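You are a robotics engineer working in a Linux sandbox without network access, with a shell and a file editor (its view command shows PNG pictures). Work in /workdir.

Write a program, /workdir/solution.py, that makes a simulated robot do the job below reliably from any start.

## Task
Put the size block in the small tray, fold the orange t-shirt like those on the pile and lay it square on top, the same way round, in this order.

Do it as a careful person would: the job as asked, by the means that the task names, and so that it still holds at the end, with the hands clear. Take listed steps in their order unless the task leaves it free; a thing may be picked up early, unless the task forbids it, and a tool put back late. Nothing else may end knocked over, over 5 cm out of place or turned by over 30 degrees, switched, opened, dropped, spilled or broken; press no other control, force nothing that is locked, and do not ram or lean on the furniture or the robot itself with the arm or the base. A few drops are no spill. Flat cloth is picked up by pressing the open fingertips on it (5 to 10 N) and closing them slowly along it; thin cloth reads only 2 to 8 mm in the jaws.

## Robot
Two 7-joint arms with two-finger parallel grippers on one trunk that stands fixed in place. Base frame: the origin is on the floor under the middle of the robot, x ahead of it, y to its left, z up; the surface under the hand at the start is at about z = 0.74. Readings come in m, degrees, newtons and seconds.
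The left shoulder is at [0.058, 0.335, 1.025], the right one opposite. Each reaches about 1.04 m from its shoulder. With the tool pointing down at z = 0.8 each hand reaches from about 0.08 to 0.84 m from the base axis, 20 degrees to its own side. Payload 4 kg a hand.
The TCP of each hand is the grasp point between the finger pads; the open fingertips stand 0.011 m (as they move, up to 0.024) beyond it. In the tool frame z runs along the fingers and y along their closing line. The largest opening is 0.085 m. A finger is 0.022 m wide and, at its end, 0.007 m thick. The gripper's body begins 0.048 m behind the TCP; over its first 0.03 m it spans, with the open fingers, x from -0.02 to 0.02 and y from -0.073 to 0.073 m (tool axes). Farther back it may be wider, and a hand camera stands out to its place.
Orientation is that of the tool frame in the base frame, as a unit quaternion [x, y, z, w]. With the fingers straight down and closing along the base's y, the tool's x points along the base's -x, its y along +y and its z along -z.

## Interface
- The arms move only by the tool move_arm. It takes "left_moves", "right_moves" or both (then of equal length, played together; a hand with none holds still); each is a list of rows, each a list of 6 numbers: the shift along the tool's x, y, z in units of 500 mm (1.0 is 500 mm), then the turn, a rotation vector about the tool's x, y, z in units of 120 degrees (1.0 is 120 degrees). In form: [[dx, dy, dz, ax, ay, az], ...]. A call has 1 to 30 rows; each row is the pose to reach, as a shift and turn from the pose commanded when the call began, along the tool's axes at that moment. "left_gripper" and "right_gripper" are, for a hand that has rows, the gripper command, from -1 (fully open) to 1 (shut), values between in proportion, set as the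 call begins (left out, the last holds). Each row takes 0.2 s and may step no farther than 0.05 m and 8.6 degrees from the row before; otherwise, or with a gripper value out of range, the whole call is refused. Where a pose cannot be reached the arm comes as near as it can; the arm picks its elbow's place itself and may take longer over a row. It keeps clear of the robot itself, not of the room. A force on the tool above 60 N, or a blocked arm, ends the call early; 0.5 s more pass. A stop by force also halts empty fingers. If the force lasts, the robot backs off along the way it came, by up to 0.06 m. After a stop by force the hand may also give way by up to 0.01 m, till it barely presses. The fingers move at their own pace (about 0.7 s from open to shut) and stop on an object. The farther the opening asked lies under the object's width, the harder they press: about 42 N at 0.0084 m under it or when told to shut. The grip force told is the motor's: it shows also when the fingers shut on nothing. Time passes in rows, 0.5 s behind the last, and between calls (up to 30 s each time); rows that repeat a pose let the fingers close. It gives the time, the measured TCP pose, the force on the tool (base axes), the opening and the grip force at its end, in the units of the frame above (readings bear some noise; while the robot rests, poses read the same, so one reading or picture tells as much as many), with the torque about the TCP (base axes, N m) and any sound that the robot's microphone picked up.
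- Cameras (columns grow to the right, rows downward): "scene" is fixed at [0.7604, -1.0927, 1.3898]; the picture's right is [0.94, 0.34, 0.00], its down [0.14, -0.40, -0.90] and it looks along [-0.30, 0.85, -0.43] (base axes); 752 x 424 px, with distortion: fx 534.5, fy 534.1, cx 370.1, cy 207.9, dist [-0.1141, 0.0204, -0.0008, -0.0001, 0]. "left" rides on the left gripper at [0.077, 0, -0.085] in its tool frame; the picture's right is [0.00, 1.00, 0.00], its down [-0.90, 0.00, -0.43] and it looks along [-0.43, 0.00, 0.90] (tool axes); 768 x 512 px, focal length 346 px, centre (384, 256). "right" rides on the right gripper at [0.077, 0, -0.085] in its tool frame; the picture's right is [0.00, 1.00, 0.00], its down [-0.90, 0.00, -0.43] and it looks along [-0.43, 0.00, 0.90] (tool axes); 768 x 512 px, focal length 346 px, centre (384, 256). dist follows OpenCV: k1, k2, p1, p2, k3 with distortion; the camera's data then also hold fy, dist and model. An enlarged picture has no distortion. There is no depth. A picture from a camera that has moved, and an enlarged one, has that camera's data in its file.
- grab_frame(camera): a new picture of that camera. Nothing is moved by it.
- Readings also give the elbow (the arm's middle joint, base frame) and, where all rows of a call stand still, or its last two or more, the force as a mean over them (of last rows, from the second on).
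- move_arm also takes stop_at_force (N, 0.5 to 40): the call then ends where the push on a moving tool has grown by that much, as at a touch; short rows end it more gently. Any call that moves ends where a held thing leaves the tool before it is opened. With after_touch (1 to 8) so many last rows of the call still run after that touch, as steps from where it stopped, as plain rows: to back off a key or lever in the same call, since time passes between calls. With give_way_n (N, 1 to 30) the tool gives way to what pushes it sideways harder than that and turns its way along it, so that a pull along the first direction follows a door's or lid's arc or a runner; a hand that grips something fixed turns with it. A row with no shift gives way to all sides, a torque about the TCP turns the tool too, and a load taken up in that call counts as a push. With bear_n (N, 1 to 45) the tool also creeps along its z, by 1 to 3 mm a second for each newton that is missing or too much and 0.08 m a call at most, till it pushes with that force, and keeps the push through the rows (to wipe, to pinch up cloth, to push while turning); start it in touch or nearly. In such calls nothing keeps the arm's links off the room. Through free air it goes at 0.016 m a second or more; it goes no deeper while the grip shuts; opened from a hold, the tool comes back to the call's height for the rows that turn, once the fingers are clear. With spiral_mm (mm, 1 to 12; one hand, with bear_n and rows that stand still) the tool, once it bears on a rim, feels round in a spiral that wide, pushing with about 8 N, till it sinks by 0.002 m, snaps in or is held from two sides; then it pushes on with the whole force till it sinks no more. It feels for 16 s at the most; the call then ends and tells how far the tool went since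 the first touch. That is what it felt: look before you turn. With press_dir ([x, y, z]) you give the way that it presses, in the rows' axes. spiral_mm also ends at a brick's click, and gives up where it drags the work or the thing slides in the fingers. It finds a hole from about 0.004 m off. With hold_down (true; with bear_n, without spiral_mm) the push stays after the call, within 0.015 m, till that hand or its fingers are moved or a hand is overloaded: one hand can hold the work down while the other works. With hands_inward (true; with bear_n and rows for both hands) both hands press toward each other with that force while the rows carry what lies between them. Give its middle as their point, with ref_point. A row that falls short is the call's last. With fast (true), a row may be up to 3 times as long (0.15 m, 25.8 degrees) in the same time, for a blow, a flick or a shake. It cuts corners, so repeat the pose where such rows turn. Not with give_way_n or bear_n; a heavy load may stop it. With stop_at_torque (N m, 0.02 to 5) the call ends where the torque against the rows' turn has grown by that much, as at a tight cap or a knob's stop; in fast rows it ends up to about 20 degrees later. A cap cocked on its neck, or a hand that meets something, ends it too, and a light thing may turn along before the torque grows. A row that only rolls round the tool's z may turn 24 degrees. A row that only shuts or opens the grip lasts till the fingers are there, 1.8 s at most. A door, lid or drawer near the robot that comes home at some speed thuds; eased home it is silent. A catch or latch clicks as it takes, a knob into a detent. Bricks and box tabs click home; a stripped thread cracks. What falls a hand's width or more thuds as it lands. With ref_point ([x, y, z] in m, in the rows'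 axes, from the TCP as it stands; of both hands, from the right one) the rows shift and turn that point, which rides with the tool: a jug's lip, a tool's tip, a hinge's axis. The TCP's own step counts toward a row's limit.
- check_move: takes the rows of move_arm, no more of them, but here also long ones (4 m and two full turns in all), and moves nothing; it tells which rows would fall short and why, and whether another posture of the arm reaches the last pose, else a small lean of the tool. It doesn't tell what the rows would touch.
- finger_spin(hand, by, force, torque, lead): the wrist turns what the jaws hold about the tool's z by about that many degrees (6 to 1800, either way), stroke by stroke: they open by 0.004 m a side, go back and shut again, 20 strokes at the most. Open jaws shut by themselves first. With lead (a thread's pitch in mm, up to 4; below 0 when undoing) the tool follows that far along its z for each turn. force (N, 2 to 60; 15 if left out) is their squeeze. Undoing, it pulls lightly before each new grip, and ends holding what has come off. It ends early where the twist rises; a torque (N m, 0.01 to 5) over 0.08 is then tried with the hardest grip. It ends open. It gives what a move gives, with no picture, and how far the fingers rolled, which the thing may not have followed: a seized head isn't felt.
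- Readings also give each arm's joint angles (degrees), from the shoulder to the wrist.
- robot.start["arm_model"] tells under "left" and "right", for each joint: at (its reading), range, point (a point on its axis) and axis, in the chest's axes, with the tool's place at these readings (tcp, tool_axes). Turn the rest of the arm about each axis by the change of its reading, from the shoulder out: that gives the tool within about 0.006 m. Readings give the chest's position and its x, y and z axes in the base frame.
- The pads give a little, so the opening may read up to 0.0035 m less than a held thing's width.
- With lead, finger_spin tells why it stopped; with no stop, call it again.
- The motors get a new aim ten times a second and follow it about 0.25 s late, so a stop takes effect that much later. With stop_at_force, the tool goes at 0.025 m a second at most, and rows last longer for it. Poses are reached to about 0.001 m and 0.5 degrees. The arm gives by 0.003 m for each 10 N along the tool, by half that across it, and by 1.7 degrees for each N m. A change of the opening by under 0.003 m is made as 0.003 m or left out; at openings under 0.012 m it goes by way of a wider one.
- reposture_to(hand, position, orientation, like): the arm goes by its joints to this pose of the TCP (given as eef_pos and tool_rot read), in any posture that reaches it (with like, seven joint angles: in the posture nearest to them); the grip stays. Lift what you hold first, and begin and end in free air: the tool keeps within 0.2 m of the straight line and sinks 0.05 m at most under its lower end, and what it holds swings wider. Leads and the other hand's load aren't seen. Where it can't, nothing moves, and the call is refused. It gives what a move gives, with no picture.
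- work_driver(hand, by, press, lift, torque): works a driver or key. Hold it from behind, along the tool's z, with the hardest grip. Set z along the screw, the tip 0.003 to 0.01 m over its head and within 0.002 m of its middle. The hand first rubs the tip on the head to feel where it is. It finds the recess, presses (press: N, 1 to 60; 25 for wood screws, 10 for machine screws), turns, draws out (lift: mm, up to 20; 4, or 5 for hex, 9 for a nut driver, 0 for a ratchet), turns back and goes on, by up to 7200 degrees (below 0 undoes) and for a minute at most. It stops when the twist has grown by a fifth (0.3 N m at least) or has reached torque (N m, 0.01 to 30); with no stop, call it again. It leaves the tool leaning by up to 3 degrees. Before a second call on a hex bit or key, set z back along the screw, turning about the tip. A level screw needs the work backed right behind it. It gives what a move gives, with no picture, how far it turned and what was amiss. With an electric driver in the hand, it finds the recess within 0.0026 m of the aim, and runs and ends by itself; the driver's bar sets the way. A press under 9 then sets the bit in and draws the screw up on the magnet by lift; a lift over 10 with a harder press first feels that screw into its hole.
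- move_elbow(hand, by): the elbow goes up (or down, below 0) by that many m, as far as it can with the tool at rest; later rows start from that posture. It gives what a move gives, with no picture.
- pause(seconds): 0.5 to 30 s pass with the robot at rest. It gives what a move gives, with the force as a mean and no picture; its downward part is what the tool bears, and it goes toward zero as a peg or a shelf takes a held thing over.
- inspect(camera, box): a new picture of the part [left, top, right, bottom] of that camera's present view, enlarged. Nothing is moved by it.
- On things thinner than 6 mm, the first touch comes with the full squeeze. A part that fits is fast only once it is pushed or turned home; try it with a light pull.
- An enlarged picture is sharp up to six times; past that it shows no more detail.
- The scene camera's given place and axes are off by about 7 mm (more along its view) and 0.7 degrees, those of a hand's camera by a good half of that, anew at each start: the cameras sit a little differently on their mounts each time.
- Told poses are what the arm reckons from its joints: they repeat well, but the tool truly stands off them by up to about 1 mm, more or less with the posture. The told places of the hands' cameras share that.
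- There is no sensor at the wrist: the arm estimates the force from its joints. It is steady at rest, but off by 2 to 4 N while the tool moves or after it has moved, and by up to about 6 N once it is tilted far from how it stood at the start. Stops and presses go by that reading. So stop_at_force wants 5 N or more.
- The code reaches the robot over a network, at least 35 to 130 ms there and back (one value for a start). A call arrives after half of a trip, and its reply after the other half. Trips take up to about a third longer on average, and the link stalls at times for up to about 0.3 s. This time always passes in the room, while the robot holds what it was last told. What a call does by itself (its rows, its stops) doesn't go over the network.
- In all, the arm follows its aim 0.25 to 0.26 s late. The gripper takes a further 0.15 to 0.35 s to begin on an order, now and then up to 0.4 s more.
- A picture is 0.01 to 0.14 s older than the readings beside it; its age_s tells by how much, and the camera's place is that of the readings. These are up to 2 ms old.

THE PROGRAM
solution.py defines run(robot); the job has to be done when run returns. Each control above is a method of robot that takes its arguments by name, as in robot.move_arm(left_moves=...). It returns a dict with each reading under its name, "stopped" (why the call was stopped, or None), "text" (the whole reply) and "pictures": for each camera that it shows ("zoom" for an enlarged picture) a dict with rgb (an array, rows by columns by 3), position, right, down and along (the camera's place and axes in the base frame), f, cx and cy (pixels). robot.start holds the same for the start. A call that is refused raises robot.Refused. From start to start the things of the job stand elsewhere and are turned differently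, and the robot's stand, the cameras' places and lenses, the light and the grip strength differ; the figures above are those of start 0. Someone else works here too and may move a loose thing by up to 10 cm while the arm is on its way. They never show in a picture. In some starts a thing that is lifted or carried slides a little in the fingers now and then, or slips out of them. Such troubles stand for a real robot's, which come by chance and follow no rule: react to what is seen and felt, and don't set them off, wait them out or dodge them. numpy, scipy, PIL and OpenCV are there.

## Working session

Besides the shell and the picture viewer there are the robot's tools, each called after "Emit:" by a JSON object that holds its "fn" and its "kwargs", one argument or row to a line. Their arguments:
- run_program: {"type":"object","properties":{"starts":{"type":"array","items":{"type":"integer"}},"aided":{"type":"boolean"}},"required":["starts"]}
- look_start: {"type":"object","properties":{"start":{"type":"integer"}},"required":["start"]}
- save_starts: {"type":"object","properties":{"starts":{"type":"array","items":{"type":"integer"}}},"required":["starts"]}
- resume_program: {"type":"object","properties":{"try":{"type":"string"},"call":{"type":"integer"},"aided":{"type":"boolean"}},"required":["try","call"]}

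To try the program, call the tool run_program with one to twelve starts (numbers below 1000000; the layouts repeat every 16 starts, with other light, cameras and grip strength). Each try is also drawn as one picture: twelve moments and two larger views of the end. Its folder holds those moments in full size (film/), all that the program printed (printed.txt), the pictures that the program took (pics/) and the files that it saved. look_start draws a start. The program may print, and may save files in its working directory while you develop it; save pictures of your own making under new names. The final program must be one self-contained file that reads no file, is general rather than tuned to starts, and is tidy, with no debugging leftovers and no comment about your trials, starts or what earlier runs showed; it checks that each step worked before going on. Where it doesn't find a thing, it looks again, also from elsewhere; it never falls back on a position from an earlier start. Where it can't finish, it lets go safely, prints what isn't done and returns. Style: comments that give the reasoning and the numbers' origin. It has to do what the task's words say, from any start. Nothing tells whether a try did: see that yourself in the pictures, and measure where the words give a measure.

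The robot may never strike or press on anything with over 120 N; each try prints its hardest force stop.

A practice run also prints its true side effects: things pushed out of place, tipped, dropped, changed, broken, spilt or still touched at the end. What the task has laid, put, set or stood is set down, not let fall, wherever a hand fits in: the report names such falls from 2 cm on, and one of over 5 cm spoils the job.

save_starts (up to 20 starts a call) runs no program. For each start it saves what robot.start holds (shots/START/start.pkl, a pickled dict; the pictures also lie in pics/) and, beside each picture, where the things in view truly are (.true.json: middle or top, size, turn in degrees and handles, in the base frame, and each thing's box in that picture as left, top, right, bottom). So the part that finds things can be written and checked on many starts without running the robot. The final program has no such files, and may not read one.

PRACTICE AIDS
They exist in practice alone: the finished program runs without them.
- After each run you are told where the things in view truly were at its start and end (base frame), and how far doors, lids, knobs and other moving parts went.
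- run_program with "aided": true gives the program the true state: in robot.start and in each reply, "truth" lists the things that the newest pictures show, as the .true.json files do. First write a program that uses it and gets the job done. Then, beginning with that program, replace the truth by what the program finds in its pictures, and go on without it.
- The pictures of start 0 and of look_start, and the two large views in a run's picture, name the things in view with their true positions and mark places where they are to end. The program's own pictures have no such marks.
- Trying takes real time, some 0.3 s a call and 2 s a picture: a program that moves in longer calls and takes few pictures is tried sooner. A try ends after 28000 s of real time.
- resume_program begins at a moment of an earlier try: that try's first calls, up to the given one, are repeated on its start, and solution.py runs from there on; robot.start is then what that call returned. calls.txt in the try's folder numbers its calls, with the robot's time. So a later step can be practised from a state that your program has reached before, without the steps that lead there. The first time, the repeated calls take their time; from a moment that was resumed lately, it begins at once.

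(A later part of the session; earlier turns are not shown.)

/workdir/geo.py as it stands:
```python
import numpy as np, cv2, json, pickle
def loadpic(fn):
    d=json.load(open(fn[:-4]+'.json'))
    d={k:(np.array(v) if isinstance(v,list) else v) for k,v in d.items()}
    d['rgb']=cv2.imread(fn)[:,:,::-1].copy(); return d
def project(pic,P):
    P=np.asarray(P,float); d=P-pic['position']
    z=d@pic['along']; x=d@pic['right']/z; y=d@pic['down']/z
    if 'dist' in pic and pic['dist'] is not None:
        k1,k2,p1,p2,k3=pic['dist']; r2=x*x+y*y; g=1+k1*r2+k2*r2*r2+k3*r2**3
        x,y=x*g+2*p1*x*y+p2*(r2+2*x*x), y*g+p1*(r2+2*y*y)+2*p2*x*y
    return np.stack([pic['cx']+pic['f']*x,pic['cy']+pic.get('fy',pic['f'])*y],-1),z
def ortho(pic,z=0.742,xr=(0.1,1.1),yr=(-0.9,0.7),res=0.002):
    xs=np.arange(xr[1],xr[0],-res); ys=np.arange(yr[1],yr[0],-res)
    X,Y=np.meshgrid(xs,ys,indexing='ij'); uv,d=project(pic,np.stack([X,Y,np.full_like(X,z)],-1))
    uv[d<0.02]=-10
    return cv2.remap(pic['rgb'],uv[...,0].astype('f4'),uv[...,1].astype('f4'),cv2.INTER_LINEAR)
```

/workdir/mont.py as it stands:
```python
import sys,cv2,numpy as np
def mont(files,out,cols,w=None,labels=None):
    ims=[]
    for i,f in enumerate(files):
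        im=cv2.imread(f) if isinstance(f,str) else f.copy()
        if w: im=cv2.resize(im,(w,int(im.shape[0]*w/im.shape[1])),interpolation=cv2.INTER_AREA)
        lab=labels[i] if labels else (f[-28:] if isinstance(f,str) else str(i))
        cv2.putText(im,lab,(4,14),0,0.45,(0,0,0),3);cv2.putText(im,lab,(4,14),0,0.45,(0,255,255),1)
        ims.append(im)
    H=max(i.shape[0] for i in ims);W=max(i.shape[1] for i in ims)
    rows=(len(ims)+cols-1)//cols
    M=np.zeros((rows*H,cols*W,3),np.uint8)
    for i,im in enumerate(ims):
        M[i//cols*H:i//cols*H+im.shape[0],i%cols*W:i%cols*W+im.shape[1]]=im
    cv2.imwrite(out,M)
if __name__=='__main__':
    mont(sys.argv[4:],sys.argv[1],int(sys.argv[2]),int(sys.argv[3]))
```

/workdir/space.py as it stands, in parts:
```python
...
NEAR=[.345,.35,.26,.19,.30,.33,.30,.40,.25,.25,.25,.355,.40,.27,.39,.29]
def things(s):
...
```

```bash
cd /workdir && for r in 008_start15 012_start15 013_start15 015_start15 016_start15; do echo "=== $r"; ls runs/$r | tr '\n' ' '; awk '/^def survey/{f=1} f' runs/$r/solution.py | tail -n +5 | head -70; done | cut -c1-220
```

```text
=== 008_start15
calls.txt film film.png log.txt pics printed.txt solution.py === 012_start15
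calls.txt film film.png log.txt pics printed.txt solution.py def lay_test(A,U,V,sl,hang,end,lift=0.48,slack=0.008):
    SNAP[0]=False
    o=np.array([0.8-252/1250,0.3-644/1250]); eu=np.array([0.714,0.700]); ev=np.array([-0.700,0.714])
    g={}
    for h in HANDS:
        s=SIDE[h]; t=s*eu*np.cos(np.radians(sl))+ev*np.sin(np.radians(sl)); n=-s*eu*np.sin(np.radians(sl))+ev*np.cos(np.radians(sl))
        xy=o+s*U*eu+V*ev+0.008*n
        hd,ln=stance(h,xy,bearing(t),prefer=-90*s); log(h,xy,hd,ln); g[h]=(xy,frame(hd,ln))
    pinch(A,g)
    yc=-0.06; xe=0.30+0.04+V; half=U-slack; L=0.487-V
    A.move({h:[(at(g[h][0],0.10),None),(at((xe+0.25,yc+half*SIDE[h]),L+0.05),frame(-hang*SIDE[h])),(at((xe+L+0.05,yc+half*SIDE[h]),L+0.05),frame(-hang*SIDE[h]))] for h in HANDS},speed=0.3,soft=True)
    A.look('scene')
    A.move({h:[(at((xe+d,yc+half*SIDE[h]),z),frame(-a*SIDE[h])) for d,z,a in ((L-0.05,L-0.035,hang),(0.14,0.14,hang))] for h in HANDS},speed=0.2)
    zoom(A,(xe+0.14,yc,0.85),0.4)
    A.move({h:[(at((xe+d,yc+half*SIDE[h]),z),frame(-a*SIDE[h])) for d,z,a in ((0.025,0.033,end),(0,0.028,end))] for h in HANDS},speed=0.2)
    release(A,HANDS)
    survey(A,0.56,yc)
def run(robot):
    A=Arms(robot)
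    lay_test(A,*VARIANT)
VARIANT=(0.17,0.063,33,145,130)
=== 013_start15
calls.txt film film.png log.txt pics printed.txt solution.py def side_fold(A,o,ev,s,tip,hem,half=0.11):
    eu=s*across(ev)*np.sign(across(ev)[1])
    own='left' if s>0 else 'right'; far=OTHER[own]
    t=unit(tip-(o+0.15*eu+0.05*ev)); n=across(t)*np.sign(across(t)@ev)
    pts={far:tip-0.022*t+0.008*n, own:hem-0.02*ev-0.008*eu}
    b0=bearing(t); b1=bearing(t-2*(t@eu)*eu)
    hd,ln=stance(own,pts[own],bearing(ev))
    grips={far:(pts[far],frame(b0,35)),own:(pts[own],frame(hd,ln))}
    log(grips)
    pinch(A,grips)
    paths={h:[] for h in HANDS}
    for a in (25,55,90,125,155,180):
        for h in HANDS:
            r=(pts[h]-o)@eu-half; base=pts[h]-r*eu
            xy=base+r*np.cos(np.radians(a))*eu; z=TIPS+0.9*r*np.sin(np.radians(a))+0.012*a/180
            paths[h].append((at(xy,z),frame(b0+(b1-b0)*a/180,35-20*a/180) if h==far else frame(hd,ln)))
    A.move({h:paths[h][:3] for h in HANDS},speed=0.2); zoom(A,at(o+0.25*ev,0.05),0.45)
    A.move({h:paths[h][3:] for h in HANDS},speed=0.2); snap(A)
    release(A,HANDS)
def run(robot):
    A=Arms(robot)
    o=np.array([0.348,-0.055]); ev=np.array([1.0,0.0])
    SNAP[0]=False
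    side_fold(A,o,ev,1,np.array([0.467,0.209]),np.array([0.815,0.1225]))
    survey(A,0.56,-0.055,1.25)
    SNAP[0]=True
    side_fold(A,o,ev,-1,np.array([0.448,-0.315]),np.array([0.823,-0.217]))
    survey(A,0.56,-0.055,1.25)
=== 015_start15
calls.txt film film.png log.txt pics printed.txt solution.py def run(robot):
    A=Arms(robot)
    cor={'left':np.array([0.819,0.028]),'right':np.array([0.815,-0.166])}
    pts={h:cor[h]-0.018*way(45*SIDE[h]) for h in HANDS}
    SNAP[0]=True
    g={}
    for h in HANDS:
        hd,ln=stance(h,pts[h],-45*SIDE[h],slack=0); g[h]=(hd,max(ln,20)); log(g)
    pinch(A,{h:(pts[h],frame(*g[h])) for h in HANDS},thick=0.008,jaws=0.05)
    xf=(0.358+0.817)/2
    paths={h:[] for h in HANDS}
    for a in (20,45,70,90,110,135,160,180):
        for h in HANDS:
            r=pts[h][0]-xf
            xy=np.array([xf+r*np.cos(np.radians(a)),pts[h][1]+0.012*a/180]); z=TIPS+0.75*r*np.sin(np.radians(a))+0.018*a/180
            paths[h].append((at(xy,z),frame(g[h][0]-90*SIDE[h]*a/180,g[h][1]+(20-g[h][1])*a/180)))
    SNAP[0]=False
    A.move({h:paths[h][:5] for h in HANDS},speed=0.2); zoom(A,at((0.55,-0.055),0.05),0.4)
    A.move({h:paths[h][5:] for h in HANDS},speed=0.2); zoom(A,at((0.47,-0.055),0.05),0.3)
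    release(A,HANDS)
    survey(A,0.58,-0.2,1.25)
    zoom(A,at((0.47,-0.055),0.03),0.25)
=== 016_start15
calls.txt film film.png log.txt pics printed.txt solution.py def run(robot):
    A=Arms(robot)
    b=np.array([0.629,-0.484])-0.008*way(16); R=frame(16,35)
    A.move({'left':[((0.4,0.45,1.1),frame(0,10))],'right':[(at(b,0.2),R)]},jaws={'right':0.075})
    A.move({'right':[(at(b,0.087),R)]},speed=0.2); A.look('right')
    A.hold(['right'],jaws=0.04); A.look('right')
    t=np.array([0.568,0.302])-0.008*way(58); R=frame(58,35)
    A.move({'right':[(at(b,0.17),None),(at(t,0.17),R),(at(t,0.04),R)]},speed=0.3); A.look('right')
    A.move({'right':[(at(t,0.02),R)]},speed=0.02,stop_at_force=5)
    A.hold(['right'],jaws=0.062); A.look('right')
    A.move({'right':[(at(t,0.15),R),((0.5,-0.15,0.95),frame(90,20))]},speed=0.4)
    pts={'left':np.array([0.574-0.012,0.046-0.022]),'right':np.array([0.576-0.012,-0.148+0.022])}
    SNAP[0]=True
    pinch(A,{h:(pts[h],frame(-90*SIDE[h],20)) for h in HANDS},thick=0.02,jaws=0.055)
    SNAP[0]=False
    c=np.array([0.654,-0.477]); e=way(8); n=across(e); half=0.075
    def both(d,z,lean=20): return {h:(at(c+d*e+SIDE[h]*half*n,z),frame(8-90*SIDE[h],lean)) for h in HANDS}
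    def path(*ps): return {h:[p[h] for p in ps] for h in HANDS}
    A.move({h:[(at(pts[h]+[-0.04,0],0.12),None),(at(pts[h]+[-0.13,0],0.24),None),(at(pts[h]+[-0.13,0],0.345),None)] for h in HANDS},speed=0.2); zoom(A,at((0.47,-0.055),0.15),0.45)
    A.move(path(both(0.135,0.345)),speed=0.2,soft=True); zoom(A,at(c,0.18),0.45)
    A.move(path(both(0.125,0.305),both(0.07,0.26),both(0.0,0.19)),speed=0.15); zoom(A,at(c,0.12),0.35)
    A.move(path(both(-0.09,0.105),both(-0.108,0.093)),speed=0.15); zoom(A,at(c,0.1),0.35)
    release(A,HANDS,0.04)
    survey(A,0.6,-0.33,1.25)
    zoom(A,at(c,0.06),0.25)
```

```bash
cd /workdir && cat shots/0/pics/000_left.true.json | head -c 2500; echo; python - <<'E'
from space import *
for s in range(16):
    T=things(s)
    print(s,NEAR[s],{k[:12]:(np.round(t['centre'][:2],3).tolist(),round(t.get('yaw',0))) for k,t in T.items()})
E
ls runs/006_start0 runs/006_start0/pics; cat runs/006_start0/solution.py | tail -70 | cut -c1-200
```

```text
{"time_s": 0.0, "things": [{"name": "size block", "centre": [0.549, -0.363, 0.811], "size": [0.05, 0.04, 0.018], "yaw": -60.0, "tilt": 0, "foot_top_z": [0.802, 0.82]}, {"name": "tee dish", "top": [0.448, 0.259, 0.744], "size": [0.104, 0.084], "yaw": -38.0}, {"name": "orange t-shirt", "centre": [0.632, -0.028, 0.773], "corners": [[0.571, -0.11, 0.776], [0.711, -0.133, 0.752], [0.729, 0.049, 0.742], [0.542, 0.044, 0.749]], "top_z": 0.831, "own_corners": [[0.619, -0.078, 0.775], [0.604, -0.059, 0.741], [0.629, 0.012, 0.741], [0.687, -0.135, 0.751]], "lies_open": 0.17, "neck": [0.695, -0.018, 0.742], "box": [175, 232, 316, 352]}, {"name": "folded orange t-shirt", "centre": [0.571, -0.35, 0.792], "size": [0.215, 0.244, 0.021], "yaw": -68.0, "tilt": 0, "foot_top_z": [0.781, 0.802], "box": [0, 199, 107, 350]}, {"name":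 "folded orange t-shirt", "centre": [0.578, -0.356, 0.771], "size": [0.215, 0.244, 0.021], "yaw": -67.0, "tilt": 0, "foot_top_z": [0.759, 0.783], "box": [0, 183, 114, 340]}, {"name": "folded orange t-shirt", "centre": [0.581, -0.347, 0.75], "size": [0.215, 0.244, 0.021], "yaw": -70.0, "tilt": 0, "foot_top_z": [0.738, 0.762], "box": [0, 169, 129, 314]}, {"name": "small tray", "centre": [0.448, 0.259, 0.748], "size": [0.11, 0.09, 0.016], "yaw": -38.0, "tilt": 0, "foot_top_z": [0.74, 0.756], "box": [404, 116, 511, 224]}]}
0 0.345 {'size block': ([0.549, -0.363], -60), 'orange t-shi': ([0.632, -0.028], 0), 'folded orang': ([0.571, -0.35], -68), 'small tray': ([0.448, 0.259], -38)}
1 0.35 {'size block': ([0.522, -0.317], -107), 'orange t-shi': ([0.617, 0.048], 0), 'folded orang': ([0.547, -0.325], -115), 'small tray': ([0.512, 0.411], 18)}
2 0.26 {'size block': ([0.434, -0.326], -96), 'orange t-shi': ([0.477, 0.123], 0), 'small tray': ([0.333, 0.297], 6), 'folded orang': ([0.46, -0.329], -104)}
3 0.19 {'size block': ([0.498, -0.567], -58), 'orange t-shi': ([0.489, -0.071], 0), 'small tray': ([0.442, 0.114], -14), 'folded orang': ([0.52, -0.554], -66)}
4 0.3 {'size block': ([0.534, -0.341], -69), 'orange t-shi': ([0.488, 0.038], 0), 'small tray': ([0.57, 0.349], 17), 'folded orang': ([0.558, -0.332], -77)}
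5 0.33 {'size block': ([0.57, -0.514], -88), 'orange t-shi': ([0.669, -0.149], 0), 'folded orang': ([0.596, -0.514], -96), 'small tray': ([0.678, 0.17], -1)}
6 0.3 {'size block': ([0.57, -0.316], -66), 'orange t-shi': ([0.481, -0.01], 0), 'folded orang': ([0.594, -0.306], -74), 'small tray': ([0.505, 0.349], 20)}
7 0.4 {'size block': ([0.661, -0.444], -85), 'orange t-shi': ([0.592, -0.001], 0), 'small tray': ([0.5, 0.166], 16), 'folded orang': ([0.686, -0.445], -93)}
8 0.25 {'size block': ([0.461, -0.421], -98), 'orange t-shi': ([0.496, -0.068], 0), 'folded orang': ([0.486, -0.425], -105), 'small tray': ([0.396, 0.263], 2)}
9 0.25 {'size block': ([0.515, -0.54], -72), 'orange t-shi': ([0.426, -0.18], 0), 'folded orang': ([0.54, -0.532], -80), 'small tray': ([0.365, 0.067], 23)}
10 0.25 {'size block': ([0.568, -0.42], -97), 'orange t-shi': ([0.501, -0.061], 0), 'small tray': ([0.475, 0.221], 27), 'folded orang': ([0.593, -0.424], -105)}
11 0.355 {'size block': ([0.563, -0.338], -88), 'orange t-shi': ([0.538, -0.094], 0), 'folded orang': ([0.589, -0.338], -96), 'small tray': ([0.601, 0.315], 30)}
12 0.4 {'size block': ([0.591, -0.412], -106), 'orange t-shi': ([0.711, -0.076], 0), 'folded orang': ([0.615, -0.42], -114), 'small tray': ([0.607, 0.243], 5)}
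13 0.27 {'size block': ([0.531, -0.399], -74), 'orange t-shi': ([0.529, -0.011], 0), 'small tray': ([0.478, 0.226], -11), 'folded orang': ([0.556, -0.392], -81)}
14 0.39 {'size block': ([0.687, -0.393], -67), 'orange t-shi': ([0.666, -0.119], 0), 'small tray': ([0.591, 0.211], 7), 'folded orang': ([0.711, -0.387], -75)}
15 0.29 {'size block': ([0.629, -0.484], -74), 'orange t-shi': ([0.584, -0.053], 0), 'small tray': ([0.568, 0.302], -32), 'folded orang': ([0.654, -0.477], -82)}
runs/006_start0:
calls.txt
film
film.png
log.txt
pics
printed.txt
solution.py

runs/006_start0/pics:
000_left.json
000_left.png
000_right.json
000_right.png
000_scene.json
000_scene.png
002_left.json
002_left.png
003_right.json
003_right.png
006_left.json
006_left.png
007_right.json
007_right.png
009_left.json
009_left.png
010_right.json
010_right.png
011_zoom.json
011_zoom.png
013_right.json
013_right.png
021_scene.json
021_scene.png
        N = len(next(iter(poses.values())))
        for a in range(0, N, 30):
            args = dict(kw)
            for h in paths:
                p0, R0 = s.pos(h), s.rot(h)
                args[h + '_moves'] = [list(map(float, np.r_[R0.T @ (p - p0) / 0.5, np.degrees(Rot.from_matrix(R0.T @ R).as_rotvec()) / 120])) for p, R in poses[h][a:a + 30]]
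                if grip and h in grip and a == 0: args[h + '_gripper'] = grip[h]
            s.take(s.r.move_arm(**args))
            if s.last['stopped']: break
        return s.last
    def one(s, h, *path, grip=None, **kw):
        return s.go(**{h: list(path)}, grip=None if grip is None else {h: grip}, **kw)
    def grip(s, h, g, rows=1, **kw):
        return s.take(s.r.move_arm(**{h + '_moves': [[0.0] * 6] * rows, h + '_gripper': g}, **kw))
    def say(s, tag):
        l = s.last
        print(tag, 'clock', l['clock'], 'wall %.0f' % (time.time() - s.t0), 'stop', l['stopped'], *[(h[0], l[h + '_eef_pos'], l[h + '_force'], l[h + '_width']) for h in ('left', 'right')], flush=True)
def tool(head=0.0, lean=0.0, pitch=0.0):
    return Rot.from_euler('y', -pitch, degrees=True).as_matrix() @ down(head + 180, -lean)
CAM=np.array([0.077,0,-0.085])
SIDE={'left':1,'right':-1}
OTHER={'left':'right','right':'left'}
def side(h,lean=80): return down(90*SIDE[h],-lean)
def thing(rep,name='orange t-shirt'):
    for t in rep['truth']:
        if t['name']==name: return t
BLOCKS=[(0.549,-0.363),(0.522,-0.317),(0.434,-0.326),(0.498,-0.567),(0.534,-0.341),(0.57,-0.514),(0.57,-0.316),(0.661,-0.444),(0.461,-0.421),(0.515,-0.54),(0.568,-0.42),(0.563,-0.338),(0.591,-0.412),(
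NEAR=[.345,.35,.26,.19,.30,.33,.30,.40,.25,.25,.25,.355,.40,.27,.39,.29]
def layout(robot):
    b=thing(robot.start,'size block')['centre'][:2]
    return int(np.linalg.norm(np.array(BLOCKS)-b,axis=1).argmin())
F=dict(step=0.12,turn=22,fast=True)
def run(robot):
    import sys; out=sys.stdout; sys.stdout=open('log.txt','w')
    A = Arms(robot); lay=layout(robot)
    xn=NEAR[lay]; b=np.array(thing(robot.start,'size block')['centre']); tr=np.array(thing(robot.start,'small tray')['centre']); yc=(b[1]+0.13+tr[1]-0.06)/2
    def at(c,R): return (np.array(c)-R@CAM,R)
    R=tool(0,20)
    A.go(left=[((0.42,0.28,1.15),down(90)),at((0.42,0.22,1.38),R)],right=[((0.42,-0.28,1.15),down(-90)),at((0.42,-0.28,1.38),R)],**F); A.say('s1'); print(A.last['text'])
    robot.grab_frame(camera='left');robot.grab_frame(camera='right')
    A.go(left=[at((xn+0.15,yc+0.15,1.33),R)],right=[at((xn+0.15,yc-0.15,1.33),R)],grip={'left':opening(0.04),'right':opening(0.04)},**F); A.say('s2'); print(A.last['text'])
    robot.grab_frame(camera='left');robot.grab_frame(camera='right')
    R=tool(0,15)
    A.go(left=[at((tr[0],tr[1],1.08),R)],right=[at((b[0]+0.02,b[1],1.18),R)],grip={'left':-1,'right':-1},**F); A.say('s3'); print(A.last['text'])
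    robot.grab_frame(camera='left');robot.grab_frame(camera='right')
    robot.inspect(camera='right',box=[184,50,584,317])
    A.go(right=[at((b[0]+0.02,b[1]+0.1,1.05),R)],**F); A.say('s4')
    robot.grab_frame(camera='right')
    if lay in (0,1,2,3):
        RL,RR=[(tool(0,0),tool(0,0)),(tool(-90,25),tool(90,25)),(tool(0,30),tool(0,30)),(tool(-45,30),tool(45,30))][lay]
        A.go(left=[((0.55,0.2,0.95),RL)],right=[((0.55,-0.2,0.95),RR)],grip={'left':1,'right':1},**F); A.say('a'); print(A.last['text'])
        for w in (0.22,0.18,0.14,0.10,0.06):
            A.go(left=[((0.55,w/2,0.95),RL)],right=[((0.55,-w/2,0.95),RR)]); A.say('close %s'%w); print(A.last['text'][:200])
        robot.grab_frame(camera='scene')
    if lay in (4,5,7,12):
        p=np.array({4:(0.66,-0.22),5:(0.71,-0.43),7:(0.79,-0.35),12:(0.76,-0.38)}[lay])
        A.go(right=[((0.45,-0.6,1.05),tool(0,10))],left=[((0.6,0.0,0.98),tool(-30,50))],**F)
        d=p-[0.058,0.335]; hd=np.degrees(np.arctan2(d[1],d[0]))
        A.go(left=[((p[0]-0.1,p[1]+0.05,0.95),tool(hd,65)),((p[0],p[1],0.86),tool(hd,65))],grip={'left':1}); A.say('far'); print(A.last['text'])
        robot.grab_frame(camera='scene')
        r=robot.check_move(left_moves=[[0,0,0.1,0,0,0],[0,0,0.4,0,0,0]]); print(r)
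        A.go(left=[(A.pos('left')+0.1*A.rot('left')[:,2]+[0,0,0.06],None)]); A.say('short'); print(A.last['text'])
        A.go(left=[((0.6,0.0,0.98),tool(-30,50))]); A.say('back'); print(A.last['text'])
    if lay in (6,8,9,10):
        h='left'; p=np.array([0.62,0.2]) if lay!=6 else np.array([0.7,0.2])
        for w,lean in ((0.085,0),(0.04,0),(0.04,20),(0.04,40)):
            A.one(h,((p[0],p[1],0.80),tool(0,lean)),grip=opening(w),hold=3)
            A.one(h,((p[0],p[1],0.74),tool(0,lean)),stop_at_force=6); A.say('touch %s %s'%(w,lean))
            A.grip(h,1.0,bear_n=7); A.say('   shut'); print(A.last['text'][:300])
    sys.stdout.close(); sys.stdout=out
```

```bash
cd /workdir && tail -45 runs/008_start15/solution.py | cut -c1-240; cat runs/008_start15/log.txt | cut -c1-200 | tail -50; ls runs/008_start15/pics runs/007_start2/pics; python mont.py v/a.png 4 480 $(ls runs/008_start15/pics/*.png)
```

```text
            for h in paths:
                turn = Rotation.from_matrix(now[h][1].T @ goal[h][1]).as_rotvec()
                fine[h] += [(p, eased(h, p, R)) for p, R in zip(now[h][0] + share * (goal[h][0] - now[h][0]),
                                                                now[h][1] @ Rotation.from_rotvec(share * turn).as_matrix())]
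            now = goal
        fast = speed > 0.22
        step, swing = 0.2 * speed, 20.0 if fast else 6.5
        cost = np.cumsum(np.max([[0.0] + [max(np.linalg.norm(b[0] - a[0]) / step, apart(a[1], b[1]) / swing)
                                          for a, b in zip(f, f[1:])] for f in fine.values()], axis=0))
        n = max(1, int(np.ceil(cost[-1] * (1.35 if soft else 1))))
        share = np.arange(1, n + 1) / n
        if soft:
            share = share - 0.35 * np.sin(2 * np.pi * share) / (2 * np.pi) * 1.0
        picks = [int(np.abs(cost - c).argmin()) for c in share[:-1] * cost[-1]] + [-1] * (1 + rest)
        if fast:
            options['fast'] = True
        for first in range(0, len(picks), 30):
            if not self.play({h: [fine[h][k] for k in picks[first:first + 30]] for h in paths}, jaws, **options):
                return False
        return True

    def hold(self, hands, rows=1, jaws=None, **options):
        for hand in hands:
            options[hand + '_moves'] = [[0.0] * 6] * rows
            if jaws is not None:
                options[hand + '_gripper'] = float(np.clip(1 - 2 * jaws / 0.085, -1, 1))
        self.state = self.robot.move_arm(**options)
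        trace(self, 'hold %s' % jaws)

    def look(self, camera):
        self.state = self.robot.grab_frame(camera=camera)
        return self.state['pictures'][camera]
def run(robot):
    A=Arms(robot)
    log(robot.start.keys()); log(robot.start['text'])
    R=frame(0,20)
    for h in HANDS:
        p=np.array([0.52,0.15*SIDE[h],1.33])-R@CAMERA
        try:
            A.state=robot.reposture_to(hand=h,position=p.tolist(),orientation=Rotation.from_matrix(R).as_quat().tolist(),like=POSTURE[h]); trace(A,'repost')
        except robot.Refused as e: log('refused',e)
    log(A.state['text'])
    A.hold(HANDS,jaws=0.085)
    A.look('left'); A.look('right'); log(truth(A))
    print('wall',_T0,_time.time())
dict_keys(['stopped', 'text', 'clock', 'left_eef_pos', 'left_tool_rot', 'left_force', 'left_moment', 'left_width', 'left_gripper_force', 'left_joint angles', 'left_elbow', 'right_eef_pos', 'right_tool
taken
    50.4 w 271 repost  l [0.476, 0.15, 1.224] F0.8 w0.0505 r [0.51, -0.186, 1.08] F-0.1 w0.0502
    61.8 w 279 repost  l [0.476, 0.15, 1.224] F0.4 w0.0505 r [0.477, -0.15, 1.224] F-1.5 w0.0502
clock: 61.8
left_eef_pos: [0.4765, 0.1499, 1.2237]
left_tool_rot: [0.985, 0.002, 0.173, 0.001]
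left_force: [-0.2, 0.3, 0.4]
left_moment: [0.08, -0.13, 0.05]
left_width: 0.0505
left_gripper_force: 0.0
left_joint angles: [-9.7, 12.5, -53.3, 68.1, 23.1, 88.8, -39.1]
left_elbow: [0.1429, 0.3519, 1.4371]
right_eef_pos: [0.4767, -0.1497, 1.2239]
right_tool_rot: [0.985, 0.001, 0.175, 0.0]
right_force: [1.8, -0.9, -1.5]
right_moment: [0.22, 0.11, -0.09]
right_width: 0.0502
right_gripper_force: 0.0
right_joint angles: [-11.8, 13.2, -56.9, 68.1, 24.5, 89.0, -39.9]
right_elbow: [0.1471, -0.3572, 1.4359]
chest position: [-0.0001, -0.0001, 1.0249]
chest axes: [[1.0, 0.0, 0.0], [0.0, 1.0, 0.0], [0.0, 0.0, 1.0]]
    63.1 w 280 hold 0.085  l [0.476, 0.15, 1.224] F0.6 w0.0851 r [0.477, -0.15, 1.224] F-1.5 w0.0851
{'name': 'orange t-shirt', 'centre': [0.467, -0.058, 0.746], 'corners': [[0.32, -0.309, 0.745], [0.556, -0.252, 0.742], [0.688, 0.078, 0.745], [0.34, 0.195, 0.763]], 'top_z': 0.78, 'own_corners': [[0.
runs/007_start2/pics:
033_left.json
033_left.png
039_left.json
039_left.png
040_right.json
040_right.png

runs/008_start15/pics:
032_left.json
032_left.png
038_left.json
038_left.png
039_right.json
039_right.png
```

View /workdir/v/a.png

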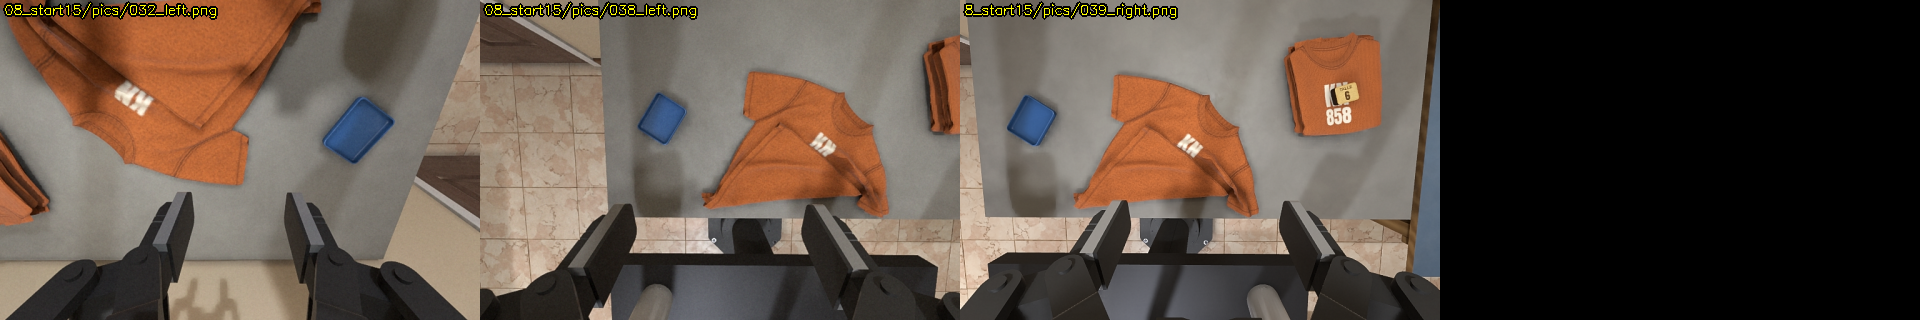

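```bash
cd /workdir && awk '/^def run/{f=1} f' runs/005_start15/solution.py | cut -c1-260; cat runs/005_start15/calls.txt | cut -c1-100 | head -40; ls runs/005_start15/pics; python mont.py v/a.png 4 480 $(ls runs/006_start*/pics/006_left.png)
```

```text
def run(robot):
    A = Arms(robot); lay=layout(robot)
    V={0:0,2:0,10:0, 1:1,4:1,13:1, 5:2,6:2,15:2, 8:3,7:3,12:3}[lay]
    xn=NEAR[lay]; yc=(thing(robot.start,'size block')['centre'][1]+0.13+thing(robot.start,'small tray')['centre'][1]-0.06)/2
    print('variant',V,'near',xn,'yc',yc)
    def look(*cams):
        t=None
        for cam in cams:
            rep = robot.grab_frame(camera=cam); t=thing(rep) or t
        if t: print('   ',t['own_corners'],t['neck'],t['lies_open'],t['top_z'])
        return t
    def survey():
        A.go(left=[((xn+0.22,yc+0.13,1.08),down(0))],right=[((xn+0.22,yc-0.13,1.08),down(0))],**F); A.say('survey')
        t=look('left','right','scene'); return t
    def pinch(h,p,R,w=0.035):
        A.one(h,((p[0],p[1],0.85),R),((p[0],p[1],0.785),R),grip=opening(w),**F)
        A.one(h,((p[0],p[1],0.745),R),stop_at_force=6); A.say('touch')
        A.grip(h,1.0,bear_n=7); A.say('pinched')
    c = np.array(thing(robot.start)['centre'])
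    A.go(left=[((c[0], c[1]+0.02, 0.90), down(90))], right=[((0.5,-0.3,1.05),down(-90))],grip={'left':opening(0.04)},**F); A.say('above')
    if V!=3: A.go(right=[((0.5,-0.28,0.98),side('right'))],**F)
    A.one('left', ((c[0], c[1], 0.80), None)); A.say('down')
    A.grip('left', 1.0); A.say('shut')
    top,low='left','right'
    if V==3:
        for k in range(3):
            s=SIDE[top]
            Lh=0.42 if k==0 else 0.5
            A.one(top,((xn+0.3,yc-s*0.17,0.78+Lh),side(top,45)),hold=3,**F); look('scene',low)
            A.one(top,((xn+0.3,yc-s*0.15,0.72+Lh),side(top,45)),((xn+0.28,yc+s*0.25,0.83),side(top,20)),step=0.06,fast=True); A.say('laid')
            A.go(**{top:[(None,None)]*2+[((xn+0.25,yc+s*0.3,1.05),side(top,0))],low:[((xn+0.28,yc-s*0.1,1.1),side(low,0))]*3},grip={top:-1},**F)
            t=look(low,top,'scene')
            C=np.array(t['own_corners']); p=C[(s*C[:,1]).argmin()]; d=np.array(t['centre'])-p; d[2]=0; p=p+0.015*d/np.linalg.norm(d)
            if k==2: break
            pinch(low,p,side(low,0)); top,low=low,top
        return
    A.one('left', ((0.52, yc, 1.42), side('left')),hold=3,**F); A.say('up')
    def airgrab(which):
        t=look(low)
        if t is None: t=look('scene',top)
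        C=np.array(t['own_corners']); i=which(C); p=C[i]; s=SIDE[low]
        A.go(**{low:[(p+[0,s*0.2,0.05],side(low))]},grip={low:-1},**F); A.say('pre')
        t=look(low); p=np.array(t['own_corners'])[i]; g=p+[0,-s*0.005,0.015]
        A.one(low,(g,side(low)))
        A.grip(low,1.0); A.say('shut'); return i
    def swap():
        s=SIDE[low]
        A.go(**{low:[((0.52,yc+s*0.07,1.2),None)],top:[((0.52,yc-s*0.1,1.2),None)]},**F)
        A.go(**{low:[(None,None)]*2+[((0.52,yc,1.45),None)],top:[(None,None)]*2+[((0.52,yc-s*0.28,1.02),None)]},grip={top:-1},hold=3,**F); A.say('swap')
    def spread_lay(w,drop):
        A.go(left=[((xn+0.40,yc+w/2,1.2),side('left',50))],right=[((xn+0.40,yc-w/2,1.2),side('right',50))],hold=2,step=0.07,fast=True); A.say('spread')
        look('scene','left','right')
        A.go(left=[((xn+0.45,yc+w/2,0.76+drop),side('left',50)),((xn+0.06,yc+w/2,0.79),side('left',20))],right=[((xn+0.45,yc-w/2,0.76+drop),side('right',50)),((xn+0.06,yc-w/2,0.79),side('right',20))],step=0.06,fast=True); A.say('laid')
    def release(*hs):
        A.go(**{h:[(None,None)]*3+[(A.pos(h)+[0,0,0.1],None)] for h in hs},grip={h:opening(0.05) for h in hs})
    i=airgrab(lambda C:int(C[:,2].argmin())); swap(); top,low=low,top
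    if V==0:
        j=airgrab(lambda C:i^1)
        spread_lay(0.40 if i>=2 else 0.27,0.33); release('left','right'); survey()
    elif V==1:
        i=airgrab(lambda C:int(C[:,2].argmin())); swap(); top,low=low,top
        j=airgrab(lambda C:i^1)
        spread_lay(0.40 if i>=2 else 0.27,0.33); release('left','right'); survey()
    else:
        j=airgrab(lambda C:int(C[:,2].argmin()))
        spread_lay(0.47,0.28); release('left','right'); survey()
    robot.inspect(camera='left',box=[84,0,534,300]); robot.inspect(camera='right',box=[234,0,684,300])
    print('.'*1500)
1 2.4 s move_arm
2 4.2 s move_arm
3 5.4 s move_arm
4 7.7 s move_arm
5 10.3 s move_arm
6 10.4 s grab_frame
7 11.2 s move_arm
8 11.3 s grab_frame
9 13.0 s move_arm
10 16.4 s move_arm
11 18.5 s move_arm
12 21.7 s move_arm
13 21.8 s grab_frame
14 22.6 s move_arm
15 22.7 s grab_frame
16 24.3 s move_arm
17 26.1 s move_arm
18 29.2 s move_arm
19 29.3 s grab_frame
20 29.4 s grab_frame
21 29.5 s grab_frame
22 35.6 s move_arm
23 38.0 s move_arm
24 39.8 s move_arm
25 39.9 s grab_frame
26 40.0 s grab_frame
27 40.1 s grab_frame
28 40.1 s inspect
29 40.2 s inspect
000_left.json
000_left.png
000_right.json
000_right.png
000_scene.json
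000_scene.png
007_right.json
007_right.png
010_right.json
010_right.png
017_left.json
017_left.png
019_left.json
019_left.png
024_scene.json
024_scene.png
025_left.json
025_left.png
026_right.json
026_right.png
031_left.json
031_left.png
032_right.json
032_right.png
033_scene.json
033_scene.png
034_zoom.json
034_zoom.png
035_zoom.json
035_zoom.png
```

View /workdir/v/a.png

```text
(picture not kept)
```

```bash
cd /workdir && cat > t1.py <<'E'
import glob,cv2,numpy as np
from mont import mont
from geo import loadpic
ims=[]
for f in ['runs/006_start0/pics/002_left.png','runs/006_start3/pics/002_left.png','runs/006_start6/pics/003_right.png','runs/006_start9/pics/002_left.png','runs/006_start2/pics/003_right.png','runs/006_start12/pics/002_left.png']:
    rgb=loadpic(f)['rgb'].astype('f4'); b=cv2.GaussianBlur(rgb,(0,0),1.5)+1
    w=(b[...,0]-b[...,2])/(b[...,0]+b[...,2])
    ims+= [cv2.imread(f), cv2.applyColorMap(np.clip((w+0.1)*600,0,255).astype('u1'),cv2.COLORMAP_TURBO)]
mont(ims,'v/a.png',4,480)
E
python t1.py
```

```text
(no output)
```

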